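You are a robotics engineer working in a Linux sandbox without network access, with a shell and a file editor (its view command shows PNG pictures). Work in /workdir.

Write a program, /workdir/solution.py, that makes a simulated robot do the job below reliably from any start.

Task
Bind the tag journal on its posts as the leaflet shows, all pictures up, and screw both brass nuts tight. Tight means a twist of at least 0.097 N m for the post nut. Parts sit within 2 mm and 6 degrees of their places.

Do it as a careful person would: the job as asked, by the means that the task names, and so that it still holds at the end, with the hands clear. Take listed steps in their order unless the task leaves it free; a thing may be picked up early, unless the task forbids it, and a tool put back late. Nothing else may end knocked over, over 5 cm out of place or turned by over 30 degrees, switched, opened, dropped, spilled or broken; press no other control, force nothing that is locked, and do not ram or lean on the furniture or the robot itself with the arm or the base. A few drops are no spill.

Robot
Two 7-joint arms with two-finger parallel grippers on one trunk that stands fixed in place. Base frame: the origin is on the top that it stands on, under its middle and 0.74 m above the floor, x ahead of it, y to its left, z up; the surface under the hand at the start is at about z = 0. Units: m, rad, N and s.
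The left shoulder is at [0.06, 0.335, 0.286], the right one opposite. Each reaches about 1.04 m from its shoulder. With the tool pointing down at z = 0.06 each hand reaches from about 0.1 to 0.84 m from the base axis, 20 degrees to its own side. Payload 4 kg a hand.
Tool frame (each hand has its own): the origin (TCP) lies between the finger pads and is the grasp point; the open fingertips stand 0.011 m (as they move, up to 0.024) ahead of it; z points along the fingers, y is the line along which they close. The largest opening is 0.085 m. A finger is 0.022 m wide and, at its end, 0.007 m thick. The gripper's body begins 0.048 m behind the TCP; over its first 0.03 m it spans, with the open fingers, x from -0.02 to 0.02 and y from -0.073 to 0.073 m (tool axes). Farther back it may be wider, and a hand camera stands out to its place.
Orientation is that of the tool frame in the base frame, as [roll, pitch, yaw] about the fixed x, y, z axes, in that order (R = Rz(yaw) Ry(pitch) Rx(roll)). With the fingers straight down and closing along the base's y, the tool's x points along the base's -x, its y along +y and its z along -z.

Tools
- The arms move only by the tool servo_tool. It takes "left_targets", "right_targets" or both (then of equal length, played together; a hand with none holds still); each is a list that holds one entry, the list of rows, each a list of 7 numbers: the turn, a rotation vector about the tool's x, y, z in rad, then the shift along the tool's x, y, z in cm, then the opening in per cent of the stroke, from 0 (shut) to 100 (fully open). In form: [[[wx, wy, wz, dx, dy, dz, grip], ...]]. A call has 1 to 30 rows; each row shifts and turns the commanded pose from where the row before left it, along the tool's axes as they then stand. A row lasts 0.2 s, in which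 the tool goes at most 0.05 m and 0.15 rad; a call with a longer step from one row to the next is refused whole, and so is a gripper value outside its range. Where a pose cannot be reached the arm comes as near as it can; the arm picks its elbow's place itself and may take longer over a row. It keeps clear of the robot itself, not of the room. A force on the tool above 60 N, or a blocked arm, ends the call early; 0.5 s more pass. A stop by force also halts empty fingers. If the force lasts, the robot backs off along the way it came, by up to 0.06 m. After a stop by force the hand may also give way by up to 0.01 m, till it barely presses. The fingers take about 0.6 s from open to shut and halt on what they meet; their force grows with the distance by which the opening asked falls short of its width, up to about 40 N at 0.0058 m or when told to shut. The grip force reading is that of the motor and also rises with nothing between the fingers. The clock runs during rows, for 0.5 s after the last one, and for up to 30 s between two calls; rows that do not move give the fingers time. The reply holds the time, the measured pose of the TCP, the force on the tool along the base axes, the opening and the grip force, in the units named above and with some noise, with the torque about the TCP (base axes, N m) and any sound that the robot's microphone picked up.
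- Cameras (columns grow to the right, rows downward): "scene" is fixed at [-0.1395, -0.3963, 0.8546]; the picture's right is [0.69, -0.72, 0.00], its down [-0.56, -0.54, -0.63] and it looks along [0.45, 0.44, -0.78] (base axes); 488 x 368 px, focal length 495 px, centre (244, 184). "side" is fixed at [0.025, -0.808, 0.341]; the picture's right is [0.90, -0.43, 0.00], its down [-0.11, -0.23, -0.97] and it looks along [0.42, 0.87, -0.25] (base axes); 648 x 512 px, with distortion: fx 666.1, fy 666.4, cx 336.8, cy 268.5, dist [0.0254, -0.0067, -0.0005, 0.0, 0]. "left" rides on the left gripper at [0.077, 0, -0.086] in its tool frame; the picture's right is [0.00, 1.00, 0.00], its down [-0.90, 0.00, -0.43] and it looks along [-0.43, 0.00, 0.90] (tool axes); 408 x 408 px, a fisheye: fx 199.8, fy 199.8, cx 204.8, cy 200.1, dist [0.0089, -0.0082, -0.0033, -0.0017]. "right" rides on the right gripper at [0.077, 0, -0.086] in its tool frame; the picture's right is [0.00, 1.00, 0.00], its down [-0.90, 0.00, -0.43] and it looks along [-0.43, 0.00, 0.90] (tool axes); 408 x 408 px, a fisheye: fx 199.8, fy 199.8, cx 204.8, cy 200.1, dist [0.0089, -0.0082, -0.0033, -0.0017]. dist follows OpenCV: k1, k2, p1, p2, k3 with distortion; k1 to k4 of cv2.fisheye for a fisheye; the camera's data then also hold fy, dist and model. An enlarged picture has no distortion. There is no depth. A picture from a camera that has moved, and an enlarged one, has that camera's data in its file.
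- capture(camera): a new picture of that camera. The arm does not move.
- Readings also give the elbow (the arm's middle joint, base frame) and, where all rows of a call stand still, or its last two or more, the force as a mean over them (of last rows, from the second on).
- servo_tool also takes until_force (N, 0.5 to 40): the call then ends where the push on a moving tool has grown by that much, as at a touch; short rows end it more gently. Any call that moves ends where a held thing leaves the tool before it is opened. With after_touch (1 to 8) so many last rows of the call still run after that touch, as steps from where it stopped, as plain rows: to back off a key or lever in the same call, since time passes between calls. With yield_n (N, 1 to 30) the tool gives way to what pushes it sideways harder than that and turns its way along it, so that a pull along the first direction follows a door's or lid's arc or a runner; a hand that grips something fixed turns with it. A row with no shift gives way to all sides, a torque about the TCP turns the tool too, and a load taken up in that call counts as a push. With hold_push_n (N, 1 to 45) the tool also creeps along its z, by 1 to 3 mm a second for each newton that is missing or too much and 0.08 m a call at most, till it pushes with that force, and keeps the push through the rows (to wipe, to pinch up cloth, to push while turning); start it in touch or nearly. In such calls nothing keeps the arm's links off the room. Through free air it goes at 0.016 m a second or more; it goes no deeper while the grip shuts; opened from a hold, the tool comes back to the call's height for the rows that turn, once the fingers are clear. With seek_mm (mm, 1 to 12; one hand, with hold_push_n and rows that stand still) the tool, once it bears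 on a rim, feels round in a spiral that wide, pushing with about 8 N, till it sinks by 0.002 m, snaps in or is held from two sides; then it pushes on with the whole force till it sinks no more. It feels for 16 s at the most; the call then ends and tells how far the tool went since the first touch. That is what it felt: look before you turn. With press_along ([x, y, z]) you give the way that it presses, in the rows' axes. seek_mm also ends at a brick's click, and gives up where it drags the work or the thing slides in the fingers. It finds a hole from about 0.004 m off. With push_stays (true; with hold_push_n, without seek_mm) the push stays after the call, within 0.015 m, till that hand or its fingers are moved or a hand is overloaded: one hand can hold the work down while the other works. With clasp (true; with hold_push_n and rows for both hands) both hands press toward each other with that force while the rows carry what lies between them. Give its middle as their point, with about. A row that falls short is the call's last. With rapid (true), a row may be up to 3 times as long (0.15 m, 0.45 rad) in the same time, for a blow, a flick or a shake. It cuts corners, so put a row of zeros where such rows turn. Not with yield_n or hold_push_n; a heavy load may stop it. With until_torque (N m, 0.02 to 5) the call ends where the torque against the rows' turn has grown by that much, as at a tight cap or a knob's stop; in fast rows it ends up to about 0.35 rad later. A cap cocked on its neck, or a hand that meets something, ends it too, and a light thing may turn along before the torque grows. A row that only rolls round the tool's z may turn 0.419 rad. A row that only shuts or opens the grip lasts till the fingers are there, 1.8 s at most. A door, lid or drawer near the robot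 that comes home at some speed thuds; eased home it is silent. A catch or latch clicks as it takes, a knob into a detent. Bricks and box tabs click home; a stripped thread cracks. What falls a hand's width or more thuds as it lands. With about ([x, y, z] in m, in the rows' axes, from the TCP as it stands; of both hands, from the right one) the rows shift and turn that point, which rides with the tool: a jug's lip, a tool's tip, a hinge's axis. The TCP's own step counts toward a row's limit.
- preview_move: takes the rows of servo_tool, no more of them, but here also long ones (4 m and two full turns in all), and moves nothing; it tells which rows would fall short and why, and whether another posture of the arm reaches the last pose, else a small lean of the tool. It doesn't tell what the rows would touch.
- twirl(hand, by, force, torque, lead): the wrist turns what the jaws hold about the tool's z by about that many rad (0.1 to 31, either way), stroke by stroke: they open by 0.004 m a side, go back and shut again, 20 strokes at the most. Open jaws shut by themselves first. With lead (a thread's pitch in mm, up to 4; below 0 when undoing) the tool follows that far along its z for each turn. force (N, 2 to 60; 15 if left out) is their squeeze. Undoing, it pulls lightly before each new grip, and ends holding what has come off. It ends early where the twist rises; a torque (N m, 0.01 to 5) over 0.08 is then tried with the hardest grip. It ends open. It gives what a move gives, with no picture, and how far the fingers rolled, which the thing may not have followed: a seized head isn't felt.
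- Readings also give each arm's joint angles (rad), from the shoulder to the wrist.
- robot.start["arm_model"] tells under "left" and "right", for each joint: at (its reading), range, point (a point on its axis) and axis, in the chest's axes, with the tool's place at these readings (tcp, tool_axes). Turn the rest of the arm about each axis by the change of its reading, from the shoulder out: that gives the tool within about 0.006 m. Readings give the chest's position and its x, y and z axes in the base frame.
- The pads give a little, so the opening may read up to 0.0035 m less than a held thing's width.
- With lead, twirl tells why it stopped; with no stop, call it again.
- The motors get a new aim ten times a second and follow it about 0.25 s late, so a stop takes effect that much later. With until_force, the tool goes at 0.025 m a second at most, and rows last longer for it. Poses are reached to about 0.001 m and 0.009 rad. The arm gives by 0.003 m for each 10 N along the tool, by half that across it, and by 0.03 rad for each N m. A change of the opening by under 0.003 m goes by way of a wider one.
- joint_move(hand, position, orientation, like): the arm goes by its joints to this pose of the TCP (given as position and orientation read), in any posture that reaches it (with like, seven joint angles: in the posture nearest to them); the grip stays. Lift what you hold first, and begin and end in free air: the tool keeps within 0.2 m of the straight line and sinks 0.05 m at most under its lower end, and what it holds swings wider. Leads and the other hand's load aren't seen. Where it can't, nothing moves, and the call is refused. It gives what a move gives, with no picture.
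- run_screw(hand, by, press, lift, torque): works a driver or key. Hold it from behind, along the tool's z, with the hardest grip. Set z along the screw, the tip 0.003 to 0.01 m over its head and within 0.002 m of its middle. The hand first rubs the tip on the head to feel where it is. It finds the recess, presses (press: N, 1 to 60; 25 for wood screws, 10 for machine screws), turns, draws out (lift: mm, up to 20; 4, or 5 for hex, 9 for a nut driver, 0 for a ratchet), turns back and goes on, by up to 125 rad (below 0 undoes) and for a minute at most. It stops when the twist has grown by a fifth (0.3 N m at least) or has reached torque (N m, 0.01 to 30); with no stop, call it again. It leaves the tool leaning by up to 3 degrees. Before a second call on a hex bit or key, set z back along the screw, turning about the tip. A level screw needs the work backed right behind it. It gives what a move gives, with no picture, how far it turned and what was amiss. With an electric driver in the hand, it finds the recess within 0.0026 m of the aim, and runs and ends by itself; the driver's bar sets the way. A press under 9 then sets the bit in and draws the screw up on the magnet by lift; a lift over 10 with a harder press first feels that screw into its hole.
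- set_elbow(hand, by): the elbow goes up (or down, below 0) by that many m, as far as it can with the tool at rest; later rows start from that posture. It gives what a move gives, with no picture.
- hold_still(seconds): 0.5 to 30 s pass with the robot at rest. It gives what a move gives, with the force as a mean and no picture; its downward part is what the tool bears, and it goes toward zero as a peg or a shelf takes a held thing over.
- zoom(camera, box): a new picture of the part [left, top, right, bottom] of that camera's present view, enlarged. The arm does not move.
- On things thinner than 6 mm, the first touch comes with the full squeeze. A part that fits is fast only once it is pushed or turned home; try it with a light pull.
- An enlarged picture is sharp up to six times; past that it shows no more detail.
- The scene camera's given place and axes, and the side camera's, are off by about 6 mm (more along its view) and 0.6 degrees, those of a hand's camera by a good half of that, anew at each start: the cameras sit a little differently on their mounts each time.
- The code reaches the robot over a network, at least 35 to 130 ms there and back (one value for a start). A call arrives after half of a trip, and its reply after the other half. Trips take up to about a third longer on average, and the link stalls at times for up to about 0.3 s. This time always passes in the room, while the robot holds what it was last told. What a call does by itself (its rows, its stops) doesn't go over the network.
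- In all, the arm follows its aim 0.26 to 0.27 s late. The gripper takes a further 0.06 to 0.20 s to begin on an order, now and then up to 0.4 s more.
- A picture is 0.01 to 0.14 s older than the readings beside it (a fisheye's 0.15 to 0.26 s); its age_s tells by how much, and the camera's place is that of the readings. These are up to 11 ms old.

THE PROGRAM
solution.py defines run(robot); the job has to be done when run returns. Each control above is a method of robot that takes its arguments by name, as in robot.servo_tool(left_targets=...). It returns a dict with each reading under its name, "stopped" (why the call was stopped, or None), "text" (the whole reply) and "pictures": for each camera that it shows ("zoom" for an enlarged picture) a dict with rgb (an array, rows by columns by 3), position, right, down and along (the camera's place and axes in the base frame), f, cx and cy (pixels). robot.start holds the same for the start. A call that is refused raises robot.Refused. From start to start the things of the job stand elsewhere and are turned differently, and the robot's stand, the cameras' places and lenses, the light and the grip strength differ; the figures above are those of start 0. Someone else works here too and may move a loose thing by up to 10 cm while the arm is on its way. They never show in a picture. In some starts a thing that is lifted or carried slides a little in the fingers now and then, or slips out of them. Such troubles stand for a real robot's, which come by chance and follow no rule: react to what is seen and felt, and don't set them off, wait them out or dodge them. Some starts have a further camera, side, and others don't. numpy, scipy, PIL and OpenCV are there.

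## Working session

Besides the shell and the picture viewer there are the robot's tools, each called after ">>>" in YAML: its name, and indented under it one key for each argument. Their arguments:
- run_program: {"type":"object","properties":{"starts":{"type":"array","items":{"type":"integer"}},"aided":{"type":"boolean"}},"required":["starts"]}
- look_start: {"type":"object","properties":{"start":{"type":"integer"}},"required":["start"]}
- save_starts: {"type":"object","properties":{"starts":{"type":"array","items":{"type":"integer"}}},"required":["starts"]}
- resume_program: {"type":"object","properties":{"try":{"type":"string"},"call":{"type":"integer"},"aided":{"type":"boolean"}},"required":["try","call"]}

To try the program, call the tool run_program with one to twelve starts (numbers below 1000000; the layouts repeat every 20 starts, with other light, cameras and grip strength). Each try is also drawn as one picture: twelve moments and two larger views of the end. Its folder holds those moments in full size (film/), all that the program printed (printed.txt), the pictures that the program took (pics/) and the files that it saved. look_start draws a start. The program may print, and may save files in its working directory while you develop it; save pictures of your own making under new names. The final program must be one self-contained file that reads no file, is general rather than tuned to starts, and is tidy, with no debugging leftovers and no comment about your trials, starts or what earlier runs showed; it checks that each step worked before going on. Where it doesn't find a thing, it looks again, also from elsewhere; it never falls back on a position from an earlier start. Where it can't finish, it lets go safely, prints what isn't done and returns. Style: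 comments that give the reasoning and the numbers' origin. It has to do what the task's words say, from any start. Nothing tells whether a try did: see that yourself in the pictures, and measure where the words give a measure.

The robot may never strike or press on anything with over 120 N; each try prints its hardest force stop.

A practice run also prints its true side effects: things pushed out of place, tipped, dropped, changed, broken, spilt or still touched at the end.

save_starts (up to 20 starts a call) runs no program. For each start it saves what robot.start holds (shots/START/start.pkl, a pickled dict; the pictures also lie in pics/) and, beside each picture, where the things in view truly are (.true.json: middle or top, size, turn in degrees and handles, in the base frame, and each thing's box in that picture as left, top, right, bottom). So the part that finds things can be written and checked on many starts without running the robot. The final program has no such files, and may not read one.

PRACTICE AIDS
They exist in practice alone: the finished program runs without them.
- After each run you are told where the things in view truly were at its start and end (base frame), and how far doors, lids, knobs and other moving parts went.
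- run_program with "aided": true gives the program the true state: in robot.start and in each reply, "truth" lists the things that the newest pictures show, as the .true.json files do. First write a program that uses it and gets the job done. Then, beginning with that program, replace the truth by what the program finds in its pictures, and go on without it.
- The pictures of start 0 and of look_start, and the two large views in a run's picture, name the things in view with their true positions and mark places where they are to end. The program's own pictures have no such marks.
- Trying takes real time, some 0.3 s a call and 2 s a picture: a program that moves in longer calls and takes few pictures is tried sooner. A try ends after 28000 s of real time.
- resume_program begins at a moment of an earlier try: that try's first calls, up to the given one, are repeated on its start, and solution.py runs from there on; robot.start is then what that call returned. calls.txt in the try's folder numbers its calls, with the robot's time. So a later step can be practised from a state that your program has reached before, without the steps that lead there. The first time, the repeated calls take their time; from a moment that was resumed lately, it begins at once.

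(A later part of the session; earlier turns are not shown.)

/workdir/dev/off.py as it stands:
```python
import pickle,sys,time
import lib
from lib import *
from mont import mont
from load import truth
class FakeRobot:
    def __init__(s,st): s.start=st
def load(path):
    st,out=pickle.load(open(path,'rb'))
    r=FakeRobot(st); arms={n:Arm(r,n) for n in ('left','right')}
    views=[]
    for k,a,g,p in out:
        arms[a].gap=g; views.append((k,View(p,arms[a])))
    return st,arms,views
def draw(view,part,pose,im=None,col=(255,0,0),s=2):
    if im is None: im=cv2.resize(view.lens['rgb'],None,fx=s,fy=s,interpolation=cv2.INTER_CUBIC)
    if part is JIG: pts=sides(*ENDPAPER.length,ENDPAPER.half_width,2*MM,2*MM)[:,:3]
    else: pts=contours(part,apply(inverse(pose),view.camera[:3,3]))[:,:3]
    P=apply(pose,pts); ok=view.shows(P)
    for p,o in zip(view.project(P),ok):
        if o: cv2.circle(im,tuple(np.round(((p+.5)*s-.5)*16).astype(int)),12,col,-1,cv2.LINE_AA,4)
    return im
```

```bash
cd /workdir/dev; cat src/f_bench.py src/g_stack.py
```

```text
# ----------------------------------------------------------------------------- the bench

# Places along y to look down from; each shows 0.24 m of the table between the fingers.
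LOOKOUTS = {"left": (0.52, 0.32), "right": (0.12, -0.07, -0.26, -0.45)}
# Heading, lean, and where the cover lies ahead of and beside the tool's axis. Turning the
# hand shows where the camera sits; shifting it shows how the camera is turned.
CALIBRATION_LOOKS = [(1.57, 0, 0.06, -0.06), (1.57, 0, 0.06, 0.06), (1.57, -0.25, 0.035, 0),
                     (0.8, 0.2, 0.035, 0), (0, 0, 0.01, 0), (0, 0, 0.1, 0), (-0.5, -0.2, 0.035, 0)]


class Bench:
    """The two arms and what they have seen of the table."""

    def __init__(self, robot):
        self.arms = [Arm(robot, "right"), Arm(robot, "left")]
        self.views = [arm.first_view for arm in self.arms]
        self.emptied = []            # places where the views show something that has gone
        self.rests = []              # (part, pose) of places that parts were taken from
        self.jig = self.leaflet = None
        self.stack = [ENDPAPER]      # what lies in the jig, from the bottom up

    def use(self, arm):
        for other in self.arms:
            if other is not arm:
                other.park()
        return arm

    def let_go(self):
        """After a trouble: put back whatever a hand still holds, and lift the hands."""
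        for arm in self.arms:
            if arm.picked_at is not None and arm.gap > 2 * MM:
                arm.set_down(arm.picked_at)
                arm.release()
            arm.picked_at = None
            if arm.aim[2, 3] < TRAVEL_HEIGHT - 0.01:
                arm.move(raised(arm.aim))

    def top(self, arm, count=None):
        """The pose of the stack's top face, or of the face of its lowest so many parts."""
        return shifted(arm.jig, UP * sum(part.thickness for part in self.stack[:count]))

    def shift_posts(self, was, now):
        change = levelled(now) @ inverse(was)
        change[2, 3] = 0
        for arm in self.arms:
            arm.jig = change @ arm.jig
        self.jig = self.arms[0].jig

    def follow_posts(self, arm):
        """The cover has play in the jig and the jig can slide: see where the topmost page
        or cover now lies (a strip is too short to give the turn)."""
        count = 1 + max(k for k, part in enumerate(self.stack) if not part.is_strip)
        marker, was = replace(self.stack[count - 1], hidden=0.012), self.top(arm, count)
        now = locate([arm.look_at(marker, was, 0.015)], marker, was, ON_THE_STACK, STACK_MOVED)
        if now is not None:
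            self.shift_posts(was, now)
        return now is not None

    def check_jig(self, arm):
        """Make sure, with a thing in the hand over it, that nobody has moved the jig."""
        plate = shifted(arm.jig, -UP * 3 * MM)
        pose, score = match_colour([arm.look_at(JIG, plate, 0.012)], pattern_of(JIG, 4 * MM), plate,
                                   np.array(STACK_MOVED))
        if score < 0.25 or distance(pose, plate) > 0.01:
            raise Trouble("the jig is not where it was")

    def find_stack(self):
        """After a trouble and a new survey: go over the stack and place the posts anew."""
        arm = self.use(self.arms[0])
        for seen in self.sightings(pattern_of(JIG, 4 * MM),
                                   yaw_of(self.jig) + np.arange(-1.4, 1.41, 0.07))[:1]:
            if np.linalg.norm((seen - self.jig)[:2, 3]) > 0.015:
                self.shift_posts(self.jig, seen)
        arm.open_for(STROKE)
        axes = hand_axes(np.pi / 2 * np.sign(self.jig[1, 0]))    # the camera toward the free end
        arm.travel(raised(frame(apply(arm.jig, [0.02, 0, 0]), axes)))
        return arm

    def get_ready(self, again):
        if not again:
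            for arm in self.arms:    # up and back from the leaflet, which is 0.265 m high
                arm.move(frame([0.36, arm.aim[1, 3], 0.36], arm.aim[:3, :3]), 0.04)
            for arm in sorted(self.arms, key=lambda arm: -arm.side * arm.aim[1, 3]):
                arm.park()
        if not all(self.find_posts(arm) for arm in self.arms):
            raise Trouble("the jig and its posts were not found")
        self.jig = self.arms[0].jig
        for arm in self.arms:        # the leaflet's foot is at least 0.07 m beyond this
            arm.lane = (0.2, apply(self.jig, JIG.middle)[0] + 0.12)
        self.survey()

    def find_posts(self, arm):
        """Look at the back cover from several sides, to place it and calibrate the camera."""
        seen = self.sightings(pattern_of(JIG, 4 * MM), np.arange(0, np.pi, np.pi / 36))
        if not seen:
            return False
        guess = shifted(seen[0], UP * (BACK_COVER_TOP - PART_TOP))
        views = []
        for heading, lean, ahead, aside in CALIBRATION_LOOKS:
            axes = hand_axes(-arm.side * heading, lean)
            place = apply(guess, JIG.middle) - axes @ [ahead, aside, 0.1]
            pose = arm.within_reach(frame(place, axes))
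            if arm.reaches(pose):
                self.use(arm).travel(pose)
                views.append(arm.zoom(apply(guess, ENDPAPER.corners(0.018))))
        arm.mount = np.zeros(6)
        if len(views) < 3 or calibrate(arm, views, guess) < 0.7:
            return False
        # The endpaper looks the same from both ends; the posts stand at one of them.
        ends = [arm.jig, arm.jig @ frame(2 * JIG.middle, turn("z", np.pi))]
        shafts = np.array([[0, y * POST_SPACING, z * POST_HEIGHT] for y in (-0.5, 0.5)
                           for z in (0.1, 0.3, 0.5, 0.7, 0.9)])
        brass = [np.mean([sample(view.share("brass"), view.project(apply(end, shafts)))
                          for view in views]) for end in ends]
        arm.jig = ends[int(np.argmax(brass))]
        return max(brass) > 2 * min(brass) + 0.1

    def survey(self, attempt=0):
        """New pictures of the whole table from above; each attempt looks from elsewhere."""
        self.views, self.emptied = [], []
        # A nut that pales in the lamp's gleam shows its colour from 5 cm farther on.
        aside, back = (0.0, 0.05, -0.05)[attempt % 3], 0.045 * np.sqrt(attempt)
        for arm in sorted(self.arms, key=lambda arm: arm.parked):
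            arm.open_for(STROKE)     # wide open, the fingers hide least
            for y in np.array(LOOKOUTS[arm.name]) + aside:
                self.use(arm).travel(frame([arm.lane[1] - back, y, 0.25], hand_axes(0.0)))
                for span in ((0.06, 0.34), (0.32, 0.60)):
                    self.views.append(arm.zoom([[x, y + side, 0.01] for x in span
                                                for side in (-0.15, 0, 0.15)]))
        if self.jig is not None and self.leaflet is None:
            self.find_leaflet()

    def find_leaflet(self):
        views = self.views + [arm.first_view for arm in self.arms]
        seen = [(score, pose, view) for view in views
                for score, pose in spot(view, LEAFLET, np.arange(-0.16, 0.17, 0.04), 0.0)
                if pose[0, 3] > view.arm.lane[1] + 0.03]
        if seen:
            _, pose, view = max(seen, key=lambda sighting: sighting[0])
            self.leaflet, _ = match_colour([view], LEAFLET, pose,
                                           np.array([6 * MM, 6 * MM] + [1e-4] * 3 + [0.04]), 3 * MM)

    def sightings(self, pattern, yaws, height=PART_TOP):
        """The poses at which the views from above show this pattern, best first."""
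        seen = [sighting for view in self.views for sighting in spot(view, pattern, yaws, height)]
        kept, taken = [], [place for place in self.emptied if abs(place[2] - height) < 5 * MM]
        for _, pose in sorted(seen, key=lambda sighting: -sighting[0]):
            middle = apply(pose, pattern.points.mean(axis=0))
            if all(np.linalg.norm(middle - place) > 0.02 for place in taken):
                kept.append(pose)
                taken.append(middle)
        return kept

    def whereabouts(self, pattern, yaws):
        """Poses at which to look for a loose thing: on the table and its boards, then on the
        jig and on the stack, where it may have fallen. Each place is given once."""
        def beyond(part, place):
            corners = part.corners(0)[[1, -2]] + [-UP, UP]
            return box_distance(apply(inverse(self.jig), place), *corners)

        for base, height in ((None, PART_TOP), (JIG, BACK_COVER_TOP + 5 * MM),
                             (FRONT_COVER, self.top(self.arms[0])[2, 3] + 0.01)):
            left = 6
            for pose in self.sightings(pattern, yaws, height):
                place = apply(pose, pattern.points.mean(axis=0))
                there = beyond(base, place) < 0.015 if base else beyond(JIG, place) > 0
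                if left and there and self.room(place[None])[0] > 0:
                    self.emptied.append(place)
                    left -= 1
                    yield pose

    def free_places(self):
        """Places round which the views from above show 6 cm of bare table, mat or board."""
        places = grid((0.17, 0.6), (-0.53, 0.53), 0.0, 0.002)
        free = np.zeros(places.shape[:2], bool)
        for view in self.views:
            fine = cv2.GaussianBlur(view.colours(), (0, 0), 1.5)
            edges = abs(fine - cv2.GaussianBlur(fine, (0, 0), 4)).max(axis=2)
            # The mat's grain gives up to 0.04, the rim of any thing over 0.1.
            bare = (sample(edges, view.project(places)) < 0.05) & view.shows(places)
            free |= cv2.erode(bare.astype(np.uint8), np.ones((31, 31)), borderValue=0) > 0
        return places[::15, ::15][free[::15, ::15]]

    def beside(self, arm, pose):
        """A pose some 5 cm from this one, for a second look."""
        options = [shifted(pose, 0.05 * sign * pose[:3, axis] * [1, 1, 0])
                   for axis, sign in ((1, 1), (1, -1), (0, -1), (0, 1))]
        return next((option for option in options
                     if arm.reaches(option) and self.clearance(option, STROKE) > 0.015), pose)

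    def room(self, points):
        """How far points are from the leaflet, the trunk, the arms' columns and the walls."""
        x, y, z = points.T
        jig_x, jig_y, _ = apply(self.jig, JIG.middle)
        column = 0.047 + 0.2 * np.maximum(z - 0.2, 0)    # it widens into shoulder and upper arm
        distances = [np.hypot(x - SHOULDER[0], abs(y) - SHOULDER[1]) - column,
                     np.hypot(x, y) - 0.045, jig_x + 0.44 - x, jig_y + 0.69 - y,
                     box_distance(points, [-0.1, -0.025, 0], [0.07, 0.025, 0.1])]
        # Until it is found, the leaflet counts as standing all along the back.
        leaflet = frame([jig_x + 0.18, 0, 0]) if self.leaflet is None else self.leaflet
        deep, along, high = apply(inverse(leaflet), points).T
        face = high * np.cos(LEAFLET_SLOPE) - deep * np.sin(LEAFLET_SLOPE)
        beside = abs(along) - LEAFLET_SIZE[1] / 2 if self.leaflet is not None else face
        distances.append(np.max([face, -deep, beside, high - LEAFLET_SIZE[2]], axis=0))
        return np.min(distances, axis=0)

    def clearance(self, pose, gap):
        """The least room that any piece of the hand has at this pose."""
        fingers = [[x, side * (gap / 2 + 0.003), finger_length(gap) - back, 0.006]
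                   for x in (-0.006, 0.006) for side in (1, -1) for back in (0.006, 0.03)]
        balls = np.vstack([HAND_BALLS, fingers])
        centres = apply(pose, balls[:, :3])
        in_jig = apply(inverse(self.jig), centres)
        low, high = JIG.corners(0)[[1, -2]]
        room = np.minimum(self.room(centres), box_distance(in_jig, low, high))
        body = slice(len(HAND_BALLS))    # the fingers are meant to come close to board and stack
        to_stack = box_distance(in_jig[body], [-0.011, -0.03, 0], [0.105, 0.03, 0.05])
        room[body] = np.min([room[body], centres[body, 2] - BOARD_TOP, to_stack], axis=0)
        return float((room - balls[:, 3]).min())


# ------------------------------------------------------------------------------ stacking

TIP_BELOW = 2.5 * MM     # the fingertips reach this far under a part, so the pads cover its edge
PartWay = namedtuple("PartWay", "cost arm pose grip goal")    # pose: the tool's, as it grips


def grip_width(part):
    """Strips lie with their ends on rails, so they are gripped across, like the pages."""
    return part.length[1] - part.length[0] if part.is_strip else 2 * part.half_width


def grips(part, farthest):
    """Ways to hold a part, at most this far from its holes: (cost, the tool's pose in the
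    part's frame). Next to the holes is best: there a push from the posts cannot lever it round."""
    if part.is_strip:
        places, headings = [(0, 0), (0, 0.012), (0, -0.012)], (np.pi / 2, -np.pi / 2)
    else:
        places, headings = [(x, 0) for x in (0.005, 0.025, 0.055, 0.09) if x < farthest], (0, np.pi)
    for place, heading, lean in product(places, headings, np.arange(-4, 5) / 10):
        axes = hand_axes(heading, lean)
        tip = np.r_[place, FINGER_HALF_WIDTH * abs(np.sin(lean)) - part.thickness - TIP_BELOW]
        # With the camera over a page's free end, the fingers hide least of the page.
        yield (abs(lean) + 0.05 * (heading == np.pi) + 50 * np.hypot(*place),
               frame(tip - axes[:, 2] * finger_length(grip_width(part)), axes))


def seats(bench, arm, part):
    """Where the part belongs; a strip may go on either way round."""
    seat = shifted(bench.top(arm), UP * part.thickness)
    return [seat, seat @ frame(axes=turn("z", np.pi))] if part.is_strip else [seat]


def ways(bench, part, pose, arms, stop=None):
    """The ways of taking a part from a pose to the posts, or else to a stop; best first."""
    found = []
    for cost, grip in grips(part, 0.03 if stop is None else np.inf):
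        room = bench.clearance(pose @ grip, grip_width(part) + SLACK)
        for arm in arms if room > -5 * MM else []:
            for goal in seats(bench, arm, part) if stop is None else [stop]:
                ends = [pose @ grip, goal @ grip]
                if all(arm.reaches(end) and arm.reaches(raised(end)) for end in ends):
                    rolls = sum(abs(arm.posture(end)[2]) for end in ends)
                    span = max(np.linalg.norm(end[:3, 3] - arm.shoulder) for end in ends)
                    total = cost + 0.02 * rolls + 0.3 * span + 40 * max(0.01 - room, 0)
                    found.append(PartWay(total, arm, ends[0], grip, goal))
    return sorted(found, key=lambda way: way.cost)


def plans(bench, part, pose, arms):
    """All ways of taking a part from this pose. Where no one grip serves both there and at
    the posts, the goal is an empty rest from which one does."""
    yield from ways(bench, part, pose, arms)
    for other, rest in bench.rests:
        if other.length == part.length and ways(bench, part, rest, bench.arms):
            yield from ways(bench, part, pose, arms, rest)


def find_part(bench, part):
    """Go over to each place where the part was seen, until close looks confirm it. It takes
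    two of them, from different sides, to tell how high a thin thing lies."""
    yaws = np.arange(0, np.pi if part.is_strip else 2 * np.pi, np.pi / 24)
    for guess in bench.whereabouts(pattern_of(part, 3 * MM), yaws):
        way = next(plans(bench, part, guess, bench.arms), None)
        if way is None:
            continue
        arm = bench.use(way.arm)
        arm.open_for(grip_width(part))
        arm.travel(bench.beside(arm, raised(way.pose)))
        first = arm.look_at(part, guess, 0.03)
        pose = locate([first], part, guess, LYING_FLAT, LYING_ANYHOW)
        if pose is None:
            continue
        arm.move(raised(levelled(pose) @ way.grip), 0.025)
        pose = locate([first, arm.look_at(part, pose, 0.008)], part, pose, AS_EXPECTED, SLID)
        if pose is not None:
            return arm, pose
    raise Trouble(f"the {part.name} was not found within reach")


def lower_onto_posts(bench, arm, part, grip, seat):
    """See how the part lies in the fingers, line its holes up with the posts and slide it down."""
    over = shifted(seat, UP * (arm.jig[2, 3] + POST_HEIGHT + 0.014 - seat[2, 3]))
    arm.travel(over @ grip)
    bench.check_jig(arm)
    for _ in range(2):
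        held = arm.pose @ inverse(grip)
        held = locate([arm.look_at(part, held, 0.012)], part, held, AS_EXPECTED, SLID)
        if held is None or not arm.holds(grip_width(part)):
            raise Trouble(f"the {part.name} is not seen in the fingers")
        grip = inverse(held) @ arm.pose
        arm.move(over @ grip)
        # The fingertips may meet the stack first; from there the part slides down by itself.
        tips = [[x, 0, finger_length(arm.gap)] for x in (-FINGER_HALF_WIDTH, FINGER_HALF_WIDTH)]
        under = max(-apply(grip, tips)[:, 2].min() - part.thickness, 0)
        # A hole can catch on a post's tip, or on the shoulder where its thread ends. Swaying
        # pushes the post to one side of the hole, and on the way back passes through the middle.
        # Both holes do so together only if the part is turned right to within 0.027 rad.
        left = []                # how much of the way was left at each stop
        while len(left) < 9 or left[-1] < left[-9] - 3 * MM:
            if left:
                count = len(left) - 1
                sway = min(1.8 + count / 4, 3) * MM * turn("z", yaw_of(seat) + 1.2 * count)[:, 0]
                arm.wiggle(sway, min(0.012 * count, 0.045))
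            arm.feel(shifted(arm.aim, UP * ((seat @ grip - arm.aim)[2, 3] - MM)), 3)
            if not arm.holds(grip_width(part)):
                raise Trouble(f"the {part.name} left the fingers")
            left.append((arm.pose - seat @ grip)[2, 3])
            if left[-1] < under + 2.5 * MM:
                return
        # Pulled straight up, a part that rubs on the posts would lift the book out of the jig.
        for _ in np.arange(0.01, (over @ grip - arm.aim)[2, 3], 2.5 * MM):
            arm.wiggle(2 * MM * seat[:3, 0], 0.03, 2.5 * MM)
        arm.move(over @ grip)
    raise Trouble(f"the {part.name} did not go on the posts")


def lies_on_stack(bench, arm, part):
    """See whether the part lies in its place, and if so count it to the stack. Lying flat
    with a post outside its hole, it would be at least 9 mm or 0.25 rad off."""
    seat = seats(bench, arm, part)[0]
    marker = part if part.is_strip else replace(part, hidden=0.012)
    pose = locate([arm.look_at(marker, seat, 0.012)], marker, seat, ON_THE_STACK, STACK_MOVED)
    if pose is None or not is_near(pose, seat, 7 * MM, 0.15):
        return False
    bench.stack.append(part)
    return True


def stack_part(bench, part, again):
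    if again:
        arm = bench.find_stack()
        done = lies_on_stack(bench, arm, part)
        bench.follow_posts(arm)
        if done:
            return
    for _ in range(2):
        arm, pose = find_part(bench, part)
        # On a flat surface the fingertips stop TIP_BELOW short, and heights are seen to 2 mm.
        way = arm.pick_up(plans(bench, part, pose, [arm]), grip_width(part), TIP_BELOW + 3 * MM)
        if not again:
            bench.rests.append((part, pose))
        if distance(way.goal, bench.top(arm)) < 0.01:
            lower_onto_posts(bench, arm, part, way.grip, way.goal)
            arm.release()
            if lies_on_stack(bench, arm, part):
                bench.follow_posts(arm)
                return
            break
        arm.set_down(way.goal @ way.grip)
        arm.release()
        bench.survey()
    raise Trouble(f"the {part.name} does not lie on the stack")
```

```bash
cd /workdir/dev; cat src/e_nut.py src/h_nuts.py src/z_run.py
```

```text
# A nut's pose is that of its knurled wall, z along its axis toward the dome.
NUT_WIDTH, NUT_WALL, BORE_RADIUS = 0.0148, 0.0113, 0.0032    # fitted to close-ups
# Upside down, a nut's flat face may gleam so pale that only its bore looks like brass.
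NUT = Pattern("brass", np.vstack([circle(5.5 * MM, 12), circle(2 * MM, 10)])[:, :3],
              circle(13 * MM, 24)[:, :3])
# Rings (radius, height) at both ends of the wall and on the dome.
NUT_RINGS = np.vstack([circle(radius, 72)[:, :3] + UP * height for radius, height in (
    (NUT_WIDTH / 2, -NUT_WALL / 2), (NUT_WIDTH / 2, NUT_WALL / 2),
    (0.0055, 0.0069), (0.0025, 0.0074))])
SIDES = circle(1, 144)[:, :2]    # directions in a picture


def upright_within(shift):
    """The spread of a pose that may be shifted this far, but not tilted."""
    return np.array([shift] * 3 + [1e-4] * 3)


def nut_extent(view, pose):
    """How far a nut reaches toward each side; together these limits make up its outline."""
    return (view.project(apply(pose, NUT_RINGS)) @ SIDES.T).max(axis=0)


def seen_outline(view, pose, reach):
    """The pixels where the brass ends, searched this far round the outline of a nut at that
    pose, wherever the fingers leave it in sight."""
    rays, centre, rings = SIDES[::3], view.project(pose[:3, 3]), apply(pose, NUT_RINGS)
    limits = (nut_extent(view, pose) - SIDES @ centre) / np.maximum(rays @ SIDES.T, 1e-6)
    outline = centre + limits.min(axis=1, keepdims=True) * rays
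    span = reach / view.pixel_size(pose[:3, 3])
    steps = np.arange(-span - 6, span + 6, 0.25)
    blue = sample(view.colours(), outline[:, None] + steps[:, None] * rays[:, None])[..., 1]
    rise = gaussian_filter1d(blue, 5, order=1) * (abs(steps) <= span)
    nearest = np.linalg.norm(outline[:, None] - view.project(rings), axis=2).argmin(axis=1)
    return (outline + steps[rise.argmax(axis=1), None] * rays)[view.shows(rings[nearest])]


def fit_nut(views, guess, spread):
    """Refine a nut's pose on its outline; also gives the share of the outline that agrees.
    A seventh unknown takes up the 0.1 mm by which blur makes it look larger or smaller."""
    values, spread = np.zeros(7), np.r_[spread, 0.1 * MM]

    def errors(values, outlines):
        pose = nudged(guess, values)
        gaps = [(outline @ SIDES.T - nut_extent(view, pose)).max(axis=1)
                * view.pixel_size(pose[:3, 3]) for view, outline in zip(views, outlines)]
        return np.r_[(np.concatenate(gaps) + values[6]) / (0.15 * MM), values / spread]

    for reach in (3 * MM, 2 * MM, 1.2 * MM, 1.2 * MM):
        outlines = [seen_outline(view, nudged(guess, values), reach) for view in views]
        values = least_squares(errors, values, args=(outlines,), loss="cauchy", f_scale=reach / MM,
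                               bounds=(-2.5 * spread, 2.5 * spread), x_scale=spread, max_nfev=25).x
    gaps = errors(values, outlines)[:-7]
    return nudged(guess, values), (abs(gaps) < 2).sum() / max(len(gaps), 12)


def shows_bore(view, pose):
    """Whether the nut's upper face is darker and deeper in colour just within the rim of a
    bore than just outside it. A bore gives over 0.75 here, the dome's gleams under 0.2."""
    inner, outer = (log_colour(sample(view.rgb, view.project(apply(
        pose, circle(BORE_RADIUS + side * 0.8 * MM, 36)[:, :3] + UP * NUT_WALL / 2))))
                    for side in (-1, 1))
    return np.median((inner - outer) @ [1, -1, -1]) > 0.45


def locate_nut(views, guess):
    """A nut near a guess: its pose and the quarter turns that bring its dome up, or None."""
    for spread in (8 * MM, 25 * MM):
        rough, score = match_colour(views, NUT, frame(guess), upright_within(spread))
        if score < 0.42:
            continue
        pose, agreement = fit_nut(views, rough, upright_within(5 * MM))
        quarters = 2 if any(shows_bore(view, pose) for view in views) else 0
        for heading in np.arange(0, 2 * np.pi, np.pi / 4) if agreement < 0.8 else []:
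            on_its_side = frame(rough[:3, 3], turn("z", heading) @ turn("y", np.pi / 2))
            fit = fit_nut(views, on_its_side, [5 * MM] * 3 + [0.3, 1e-4, 1e-4])
            if fit[1] > agreement:
                (pose, agreement), quarters = fit, 1
        if agreement > 0.68:     # nuts give over 0.8, other yellow things under 0.55
            return pose, quarters
    return None


# ------------------------------------------------------------------------------ the nuts

PITCH = 0.0008                   # the posts carry an M5 thread
TIGHT, FIRM = 0.11, 0.135        # N m: the asked 0.097 and a margin; a last turn tries for more
NUT_SPARE = 1.5 * MM             # fingertips that stop any higher do not get past a nut's middle
HEADINGS = np.arange(-np.pi, np.pi, np.pi / 6)
# The fingers can lean this far to either side before their corners meet the table. That is
# 71 degrees in all, and a nut falls the rest of a quarter turn by itself.
TIPPING_LEAN = 0.62
FIRST_TURN = 3.6                 # rad: what the wrist can give in one stroke, with room to spare
NutWay = namedtuple("NutWay", "cost arm pose heading lean")


def at_nut(place, heading, lean=0.0):
    """The tool's pose for a grip on a nut. The fingertips reach some 2 mm past its middle:
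    downward if they are upright, sideways if they lean, so that their corner clears the table."""
    axes = hand_axes(heading, lean)
    tip = place + np.r_[4 * MM * axes[:2, 2],
                        np.clip(FINGER_HALF_WIDTH * abs(np.sin(lean)) - 5 * MM, -2 * MM, 0)]
    return frame(tip - axes[:, 2] * finger_length(NUT_WIDTH), axes)


def strain(bench, arm, pose):
    """How awkward it is for an arm to come down to this pose; inf if it cannot."""
    if not (arm.reaches(pose) and arm.reaches(raised(pose))):
        return np.inf
    room = min(bench.clearance(end, NUT_WIDTH + SLACK) for end in (pose, raised(pose)))
    wrist, _, roll = arm.posture(pose)
    stretch = abs(np.linalg.norm(wrist - arm.shoulder) - np.mean(REACH))
    return np.inf if room < 0 else 0.03 * abs(roll) + 10 * max(0.03 - room, 0) + 0.3 * stretch


def post_tip(arm, side):
    return apply(arm.jig, [0, side * POST_SPACING / 2, POST_HEIGHT])


def reaches_posts(arm):
    return all(any(arm.reaches(at_nut(post_tip(arm, side) + UP * 0.03, heading))
                   for heading in HEADINGS) for side in (1, -1))


def nut_grips(bench, place, arms, headings=HEADINGS, leans=np.arange(-6, 7) / 10):
    """The ways to grip a nut, best first. Best of all is a grip that serves to screw it on:
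    upright, and by an arm that reaches the posts. A nut that lies against something takes a
    grip off the middle of the fingers, since they are wider than it."""
    found = []
    for arm in arms:
        away = not reaches_posts(arm)
        for heading, lean, aside in product(headings, leans, (0, 6 * MM, -6 * MM)):
            pose = at_nut(place + turn("z", heading) @ [aside, 0, 0], heading, lean)
            cost = strain(bench, arm, pose) + abs(lean) + (lean != 0 or away) + 80 * abs(aside)
            if cost < np.inf:
                found.append(NutWay(cost, arm, pose, heading, lean))
    return sorted(found, key=lambda way: way.cost)


def look_at_nut(bench, arm, guess, grip):
    """Two close looks at a place from above a grip pose."""
    bench.use(arm).open_for(NUT_WIDTH)
    arm.travel(bench.beside(arm, raised(grip)))
    around = guess + circle(0.035, 8)[:, :3]
    first = arm.zoom(around)
    arm.move(raised(grip), 0.025)
    return [first, arm.zoom(around)]


def find_nut(bench, guesses):
    """Go over to each of these places until close looks show a nut that is not on a post."""
    def is_loose(place):
        return all(np.linalg.norm(place - post_tip(bench.arms[0], side)) > 0.01 for side in (1, -1))

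    for guess in filter(is_loose, guesses):
        for way in nut_grips(bench, guess, bench.arms)[:1]:
            found = locate_nut(look_at_nut(bench, way.arm, guess, way.pose), guess)
            if found and is_loose(found[0][:3, 3]):
                return (way.arm, *found)
    raise Trouble("no loose nut was found within reach")


def work_place(bench, arm, leans):
    """The best free place and heading at which an arm can hold a nut at all these leans, and
    from which the nut can then be taken to the posts; None if there is none."""
    options = []
    for place in bench.free_places() + UP * NUT_WIDTH / 2:
        for heading in HEADINGS:
            if all(arm.reaches(at_nut(place, heading, lean)) for lean in leans):
                cost = sum(strain(bench, arm, at_nut(place, heading, lean)) for lean in leans)
                options.append((cost, place, heading))
    takers = [other for other in bench.arms if reaches_posts(other)]
    for cost, place, heading in sorted(options, key=lambda option: option[0]):
        if cost < np.inf and nut_grips(bench, place, takers, leans=[0]):
            return place, heading
    return None


def tip_nut(arm, place, heading, lean, leans):
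    """Grip the nut that stands between the fingers at one lean and set it down at the other,
    so that it makes a quarter turn; returns its new place."""
    # Opened just a little, the fingers keep the nut from rolling off as they swing round it.
    arm.set_gap(NUT_WIDTH + 5 * MM)
    arm.arrive([at_nut(place + UP * 4 * MM, heading, swing)
                for swing in np.linspace(lean, leans[0], 26)])
    # Feeling for the table gives the deepest grip, and the nut's height with it.
    arm.feel(shifted(arm.aim, -UP * 0.012), 2)
    place = place + UP * ((arm.aim - at_nut(place, heading, leans[0]))[2, 3] + MM)
    arm.move(at_nut(place, heading, leans[0]))
    arm.grip(NUT_WIDTH)
    held = arm.in_fingers(place)
    arm.move(shifted(arm.aim, UP * 0.02))
    arm.move(at_nut(place + UP * 0.02, heading, leans[1]))
    arm.feel(at_nut(place - UP * 5 * MM, heading, leans[1]), 2)
    # Falling the rest of the way about its edge takes its middle 2.5 mm farther.
    fall = turn("z", heading) @ [2.5 * MM * np.sign(leans[0]), 0, 0]
    return np.r_[(apply(arm.pose, held) + fall)[:2], place[2]]


def move_nut(bench, nut, quarters):
    """Carry a nut to a free place and tip it there by so many quarter turns; returns its place."""
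    # A nut on its side tips along with the hand only if it is gripped across its axis. A grip
    # by its ends just gets it out of a tight spot.
    dome = np.arctan2(nut[1, 2], nut[0, 2])
    headings = [(dome, dome + np.pi), (dome + np.pi / 2, dome - np.pi / 2)]
    leans = np.array([-TIPPING_LEAN, TIPPING_LEAN] if quarters else [])
    for arm in sorted(bench.arms, key=lambda arm: arm.parked):
        options = [way for some in (headings if quarters == 1 else [HEADINGS])
                   for way in nut_grips(bench, nut[:3, 3], [arm], some)]
        goal = options and work_place(bench, arm, (0, options[0].lean, *leans))
        if goal:
            break
    else:
        raise Trouble("a nut lies out of reach")
    way = bench.use(arm).pick_up(options, NUT_WIDTH, NUT_SPARE)
    if quarters == 1:
        facing = round(np.cos(way.heading - dome))
        quarters, leans = abs(facing), leans * facing
    (place, heading), lean, held = goal, way.lean, arm.in_fingers(nut[:3, 3])
    axes = hand_axes(heading, lean)
    arm.set_down(frame(place + UP * BOARD_TOP - axes @ held, axes))
    place = apply(arm.pose, held)
    for _ in range(quarters):
        place, lean = tip_nut(arm, place, heading, lean, leans), leans[1]
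    arm.release()
    arm.move(raised(at_nut(place, heading)))
    return place


def fetch_nut(bench):
    """Pick up a nut with its dome up; returns the arm and the nut's place in its tool frame."""
    guesses = (pose[:3, 3] for pose in bench.whereabouts(NUT, [0.0]))
    for _ in range(5):
        arm, nut, quarters = find_nut(bench, guesses)
        options = nut_grips(bench, nut[:3, 3], [arm], leans=[0])
        if quarters == 0 and options and reaches_posts(arm):
            arm.pick_up(options, NUT_WIDTH, NUT_SPARE)
            return arm, arm.in_fingers(nut[:3, 3])
        guesses = [move_nut(bench, nut, quarters)]
    raise Trouble("a nut could not be stood upright")


def over_post(arm, side, roll):
    """The heading at which an arm stands over a post with its wrist rolled about so far."""
    rolls = [arm.posture(at_nut(post_tip(arm, side), heading))[2] for heading in HEADINGS]
    return HEADINGS[abs(np.array(rolls) - roll).argmin()]


def start_nut(bench, arm, held, side):
    """Set the nut in the fingers on a post and give it its first half turn."""
    axes = hand_axes(over_post(arm, side, -FIRST_TURN / 2))

    def foot_at(height):
        return frame(post_tip(arm, side) + UP * (height + NUT_WALL / 2) - axes @ held, axes)

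    arm.travel(foot_at(0.014))
    bench.check_jig(arm)
    expected = apply(arm.pose, held)
    view = arm.zoom(expected + circle(0.015, 8)[:, :3])
    nut, agreement = fit_nut([view], frame(expected), upright_within(MM))
    if agreement < 0.5 or shows_bore(view, nut) or not arm.holds(NUT_WIDTH):
        raise Trouble("the nut is not seen upright in the fingers")
    held = arm.in_fingers(nut[:3, 3])
    arm.move(foot_at(0.005))
    try:
        # The bore takes in the post's tip by 1 to 2 mm before the thread meets it.
        for attempt in range(4):
            if attempt:
                arm.wiggle(turn("z", 1.2 * (attempt - 1)) @ [(1.25 + attempt / 4) * MM, 0, 0])
            arm.feel(shifted(arm.aim, UP * (foot_at(-0.004) - arm.aim)[2, 3]), 2, MM)
            if not arm.holds(NUT_WIDTH):
                raise Trouble("the nut left the fingers")
            if (arm.pose - foot_at(0))[2, 3] < -0.7 * MM:
                break
        arm.turn_on(apply(arm.pose, held), FIRST_TURN)
    finally:
        # Once it has touched, the thread may hold the nut: lifting it would lift the book.
        arm.release()


def nut_on_post(bench, arm, side):
    """The place of the nut on this post, or None if the post has none."""
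    tip = post_tip(arm, side)
    views = look_at_nut(bench, arm, tip, at_nut(tip, over_post(arm, side, 0.0)))
    # A nut's middle lies level with the post's tip when it is home, and 4 mm higher at first.
    expected = frame(tip + UP * 2 * MM)
    rough, score = match_colour(views, NUT, expected, upright_within(3 * MM))
    nut, agreement = fit_nut(views, rough, upright_within(3 * MM))
    there = distance(nut, expected) < 6 * MM and score > 0.3 and agreement > 0.48
    return nut[:3, 3] if there else None


def tighten_nut(bench, side, again=False):
    """Screw the nut on a post down till its twist rises, and see that it sits on the stack."""
    if again:
        bench.find_stack()
    arm = min(bench.arms, key=lambda arm: (not reaches_posts(arm), arm.parked))
    tight = False
    # Six turns bring a nut down, and one twirl gives two and a half. The hand and the jig
    # wander by a millimetre or two meanwhile, so each twirl begins with a new look.
    for _ in range(6):
        nut = nut_on_post(bench, arm, side)
        bench.follow_posts(arm)
        if nut is None:
            raise Trouble("a post has no nut")
        if tight:
            if nut[2] - NUT_WALL / 2 > bench.top(arm)[2, 3] + 2 * MM:
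                raise Trouble("a nut is stuck above the stack")
            return
        arm.move(at_nut(nut + UP * 0.012, over_post(arm, side, 0.0)))
        if arm.feel(at_nut(nut, over_post(arm, side, 0.0)), 3):
            raise Trouble("the fingers did not get round the nut")
        tight = arm.twirl(31, TIGHT, PITCH)
        if tight:
            arm.twirl(1.0, FIRM, PITCH)
    raise Trouble("a nut does not get tight")


def fit_nut_to_post(bench, side, again):
    if not again or nut_on_post(bench, bench.find_stack(), side) is None:
        if again:
            bench.follow_posts(bench.arms[0])
        elif side == 1:
            bench.survey()       # the nuts are easier to tell with the coloured parts gone
        start_nut(bench, *fetch_nut(bench), side)
    tighten_nut(bench, side)


# ------------------------------------------------------------------------------- the job

ATTEMPTS = 8


def work_through(robot, bench, jobs):
    """Do the jobs in order, each with new looks after a trouble; returns those left undone."""
    for done, (name, job) in enumerate(jobs):
        for attempt in range(ATTEMPTS):
            try:
                if attempt:
                    bench.let_go()
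                    bench.survey(attempt)
                job(attempt > 0)
                break
            except (Trouble, robot.Refused) as trouble:
                print(f"Trouble ({name}): {trouble}")
        else:
            return [name for name, _ in jobs[done:]]
    return []


def run(robot):
    bench = Bench(robot)
    jobs = [("find the posts", bench.get_ready)]
    jobs += [(f"step {number}, the {part.name}", partial(stack_part, bench, part))
             for number, part in enumerate(STEPS, 2)]
    jobs += [("screw on the first nut", partial(fit_nut_to_post, bench, 1)),
             ("screw on the second nut", partial(fit_nut_to_post, bench, -1)),
             # The second nut presses the stack together a little more.
             ("tighten the first nut again", partial(tighten_nut, bench, 1))]
    undone = work_through(robot, bench, jobs)
    try:
        bench.let_go()
        for arm in bench.arms:
            arm.park()
    except (Trouble, robot.Refused) as trouble:
        print(f"The hands could not be taken clear: {trouble}")
    if undone:
        print("Not done: " + "; ".join(undone))
    else:
        print("The journal is bound and both nuts are tight.")
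```

```bash
cd /workdir/dev; cat dbg.py; cat v.py; ls ../runs | tail -30
```

```text
import pickle, time as _time
class _Log:
    n = 0
    f = open('log.pkl', 'wb')
    def append(self, e): pickle.dump(e, self.f); self.f.flush(); self.n += 1
    def __len__(self): return self.n
LOG = _Log()
import builtins as _b
_dbg = open('debug.txt', 'w')
def print(*a):
    _b.print(*a, file=_dbg, flush=True)
    if not str(a[0]).startswith((' ', 'survey', 'calib', '--')): _b.print(str(' '.join(map(str, a)))[:160])
def r1(v, k=1e3): return np.round(np.asarray(v) * k, 1).tolist()
def pstr(p): return f"{r1(p[:3, 3])} rpy {r1(Rotation.from_matrix(p[:3, :3]).as_euler('xyz'), 57.3)}"
_follow = Arm.follow
def follow(self, path, **o):
    r = _follow(self, path, **o)
    if o or r or abs(self.force).max() > 2 or distance(self.pose, self.aim) > .002: print(f'    {self.name} {list(o.items())[:2]} stop={r and r.replace("stopped in row ", "").replace("the force on the tool changed by as much as was asked", "TOUCH").split("; the commanded")[0]} at {r1(self.pose[:3, 3])} aim-err {r1((self.pose - self.aim)[:3, 3])} goal {r1(path[-1][:3, 3])} F {self.force} gap {self.gap}')
    return r
Arm.follow = follow
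_set_gap = Arm.set_gap
def set_gap(self, g):
    _set_gap(self, g); print(f'    gap asked {g:.4f} got {self.gap} F {self.force} at {r1(self.pose[:3, 3])} aim-err {r1((self.pose - self.aim)[:3, 3])}')
Arm.set_gap = set_gap
def entry(kind, v, **k):
    LOG.append(dict(kind=kind, tool=v.tool, arm=v.arm.name, gap=v.gap, lens=v.lens, mount=v.arm.mount.copy(), white=v.arm.white, **k))
_fit_edges = fit_edges
PAIR = []
def fit_edges(views, part, rough, guess, spread, reach):
    out = _fit_edges(views, part, rough, guess, spread, reach); PAIR.append(out)
    if len(PAIR) < 2: return out
    pose, q = max(PAIR, key=lambda f: f[1]); PAIR.clear()
    d = inverse(guess) @ pose
    print(f'  fit#{len(LOG)}+{len(views)} {views[0].arm.name} {part.name[:6]} q={q:.2f} {pstr(pose)} | d {pstr(d)}')
    for v in views: entry('locate', v, part=part.name, guess=guess, spread=spread, pose=pose, q=q)
    return out
_locate = locate
def locate(views, part, guess, *spreads):
    PAIR.clear(); n = len(LOG); pose = _locate(views, part, guess, *spreads)
    if n == len(LOG):
        print(f'  fit#{len(LOG)} {part.name} NO COLOUR at {pstr(guess)}')
        for v in views: entry('locate', v, part=part.name, guess=guess, spread=spreads[-1], pose=guess, q=0)
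    return pose
_wiggle = Arm.wiggle
def wiggle(self, sway, *a):
    _wiggle(self, sway, *a); print(f'    wiggle {r1(sway)} {np.round(a, 4)} -> {r1(self.pose[:3, 3])} F {self.force}')
Arm.wiggle = wiggle
_calibrate = calibrate
def calibrate(arm, views, guess):
    q = _calibrate(arm, views, guess); print('calibrate', arm.name, len(views), round(q, 2), r1(arm.mount), pstr(arm.jig))
    for v in views: entry('calib', v, guess=guess, pose=arm.jig)
    return q
_survey = Bench.survey
def survey(self, *a):
    _survey(self, *a); print('survey', a, 'leaflet', None if self.leaflet is None else pstr(self.leaflet))
    for v in self.views: LOG.append(dict(kind='tile', tool=v.tool, arm=v.arm.name, gap=v.gap, lens=v.lens, mount=v.arm.mount.copy(), white=v.arm.white))
Bench.survey = survey
_fit_nut = fit_nut
def fit_nut(views, guess, spread):
    pose, q = _fit_nut(views, guess, spread)
    if spread[0] < .004:
        print(f'  {"heldnut" if len(views) == 1 else "postnut"}#{len(LOG)} q={q:.2f} {r1(pose[:3, 3])} d {r1((pose - guess)[:3, 3])}')
        for v in views: entry('nut', v, pose=pose, guess=guess[:3, 3], q=q)
    QS.append(round(float(q), 2)); return pose, q
QS = []
_locate_nut = locate_nut
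def locate_nut(views, guess):
    QS.clear(); f = _locate_nut(views, guess)
    print(f'  nut#{len(LOG)} {views[0].arm.name} guess {r1(guess)} ->', f and (r1(f[0][:3, 3]), int(f[1]), r1(f[0][:3, 2], 1)), QS, f and [int(shows_bore(v, f[0])) for v in views])
    for v in views: entry('nut', v, pose=f[0] if f else frame(guess), guess=guess, q=0)
    return f
_twirl = Arm.twirl
def twirl(self, by, torque, pitch):
    t = _twirl(self, by, torque, pitch); print(f'    twirl {by} {torque} -> {t} {r1(self.pose[:3, 3])}', self.last['text'].split('1.0]]')[-1].replace('\n', '|')[-150:]); return t
Arm.twirl = twirl
_read = Arm.read
def read(self, reply):
    self.last = reply
    extra = [l for l in reply.get('text', '').split('\n') if 'sound' in l or 'heard' in l or 'microphone' in l]
    if extra: print('    SOUND', extra, reply.get('time'))
    return _read(self, reply)
Arm.read = read
_pick_up = Arm.pick_up
def pick_up(self, ways, width, spare):
    way = _pick_up(self, ways, width, spare); print(f"    picked t={self.last['time']} cost {way.cost:.2f} {pstr(way.pose)} grip force {self.last[self.name + '_finger_force']}")
    return way
Arm.pick_up = pick_up
_match_colour = match_colour
def match_colour(views, pattern, guess, spread, blur=MM):
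    pose, score = _match_colour(views, pattern, guess, spread, blur)
    if pattern.colour == 'walnut':
        print(f'  jig#{len(LOG)} score {score:.2f} d {pstr(inverse(guess) @ pose)}')
        if score < .4 or distance(pose, guess) > .005: entry('jig', views[0], pose=pose, guess=guess)
    return pose, score
_stack_part = stack_part
def stack_part(bench, part, again):
    print('--', part.name, again, bench.arms[0].last['time']); _stack_part(bench, part, again)
_work_place = work_place
def work_place(bench, arm, leans):
    t = _time.process_time(); g = _work_place(bench, arm, leans); print('  work place', arm.name, leans, g, round(_time.process_time() - t, 1)); return g
_zoom = Arm.zoom
DIFF = {'left': [], 'right': []}
def zoom(self, points):
    v = _zoom(self, points); DIFF[self.name].append((v.given[:3, 3] - v.lens['position']) * 1e3); return v
Arm.zoom = zoom
_run = run
def run(robot):
    import resource
    pickle.dump(robot.start, LOG.f)
    try: _run(robot)
    finally: [print('  diff', k, np.mean(d, axis=0).round(2), np.std(d, axis=0).round(2), abs(d - np.mean(d, axis=0)).max(axis=0).round(2)) for k, d in DIFF.items() if d]; print('  peak MB', resource.getrusage(resource.RUSAGE_SELF).ru_maxrss // 1024, 'cpu', round(_time.process_time()))
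import sys
from off import *
def log(run):
    f=open(f'/workdir/runs/{run}/log.pkl','rb'); st=pickle.load(f); L=[]
    if isinstance(st,tuple): st,L=st
    while f.peek(1): L.append(pickle.load(f))
    r=FakeRobot(st); arms={n:Arm(r,n) for n in ('left','right')}
    for e in L:
        a=Arm(r,e['arm']); a.gap=e['gap']; a.mount=e['mount']; a.white=e['white']
        a.pose=e['tool'] if 'tool' in e else frame(e['lens']['position'],np.column_stack([e['lens'][k] for k in ('right','down','along')]))@inverse(CAMERA)
        e['view']=View(e['lens'],a)
    return st,L
PARTS={p.name:p for p in STEPS+[ENDPAPER]}
def nut_overlay(v,pose):
    im=cv2.resize(v.lens['rgb'],None,fx=2,fy=2,interpolation=cv2.INTER_CUBIC)
    for p in v.project(apply(pose,NUT_RINGS[::4])): cv2.circle(im,tuple(np.round(((p+.5)*2-.5)*16).astype(int)),24,(0,255,255),-1,cv2.LINE_AA,4)
    return im
if __name__=='__main__':
    st,L=log(sys.argv[1]); ims=[]
    for k in map(int,sys.argv[2:]):
        e=L[k]; v=e['view']
        im=draw(v,PARTS[e['part']],e['pose'],s=2) if e['kind']=='locate' else nut_overlay(v,e['pose']) if e['kind']=='nut' else v.lens['rgb']
        s=520/max(im.shape[:2]); ims.append(cv2.resize(im,None,fx=s,fy=s,interpolation=cv2.INTER_AREA))
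    W=3 if len(ims)>4 else 2
    rows=[]
    for i in range(0,len(ims),W):
        row=np.zeros((max(m.shape[0] for m in ims[i:i+W]),520*W,3),np.uint8)
        for j,m in enumerate(ims[i:i+W]): row[:m.shape[0],520*j:520*j+m.shape[1]]=m
        rows.append(row)
    cv2.imwrite('v1.png',np.vstack(rows)[...,::-1])
032_start95
032_start99
033_start103
033_start104
033_start105
033_start106
033_start107
033_start108
033_start109
033_start114
033_start34
033_start80
033_start84
033_start88
034_start114
034_start85
035_start114
035_start85
036_start110
036_start111
036_start112
036_start113
036_start114
036_start115
036_start116
036_start117
036_start118
036_start119
036_start120
036_start88
```

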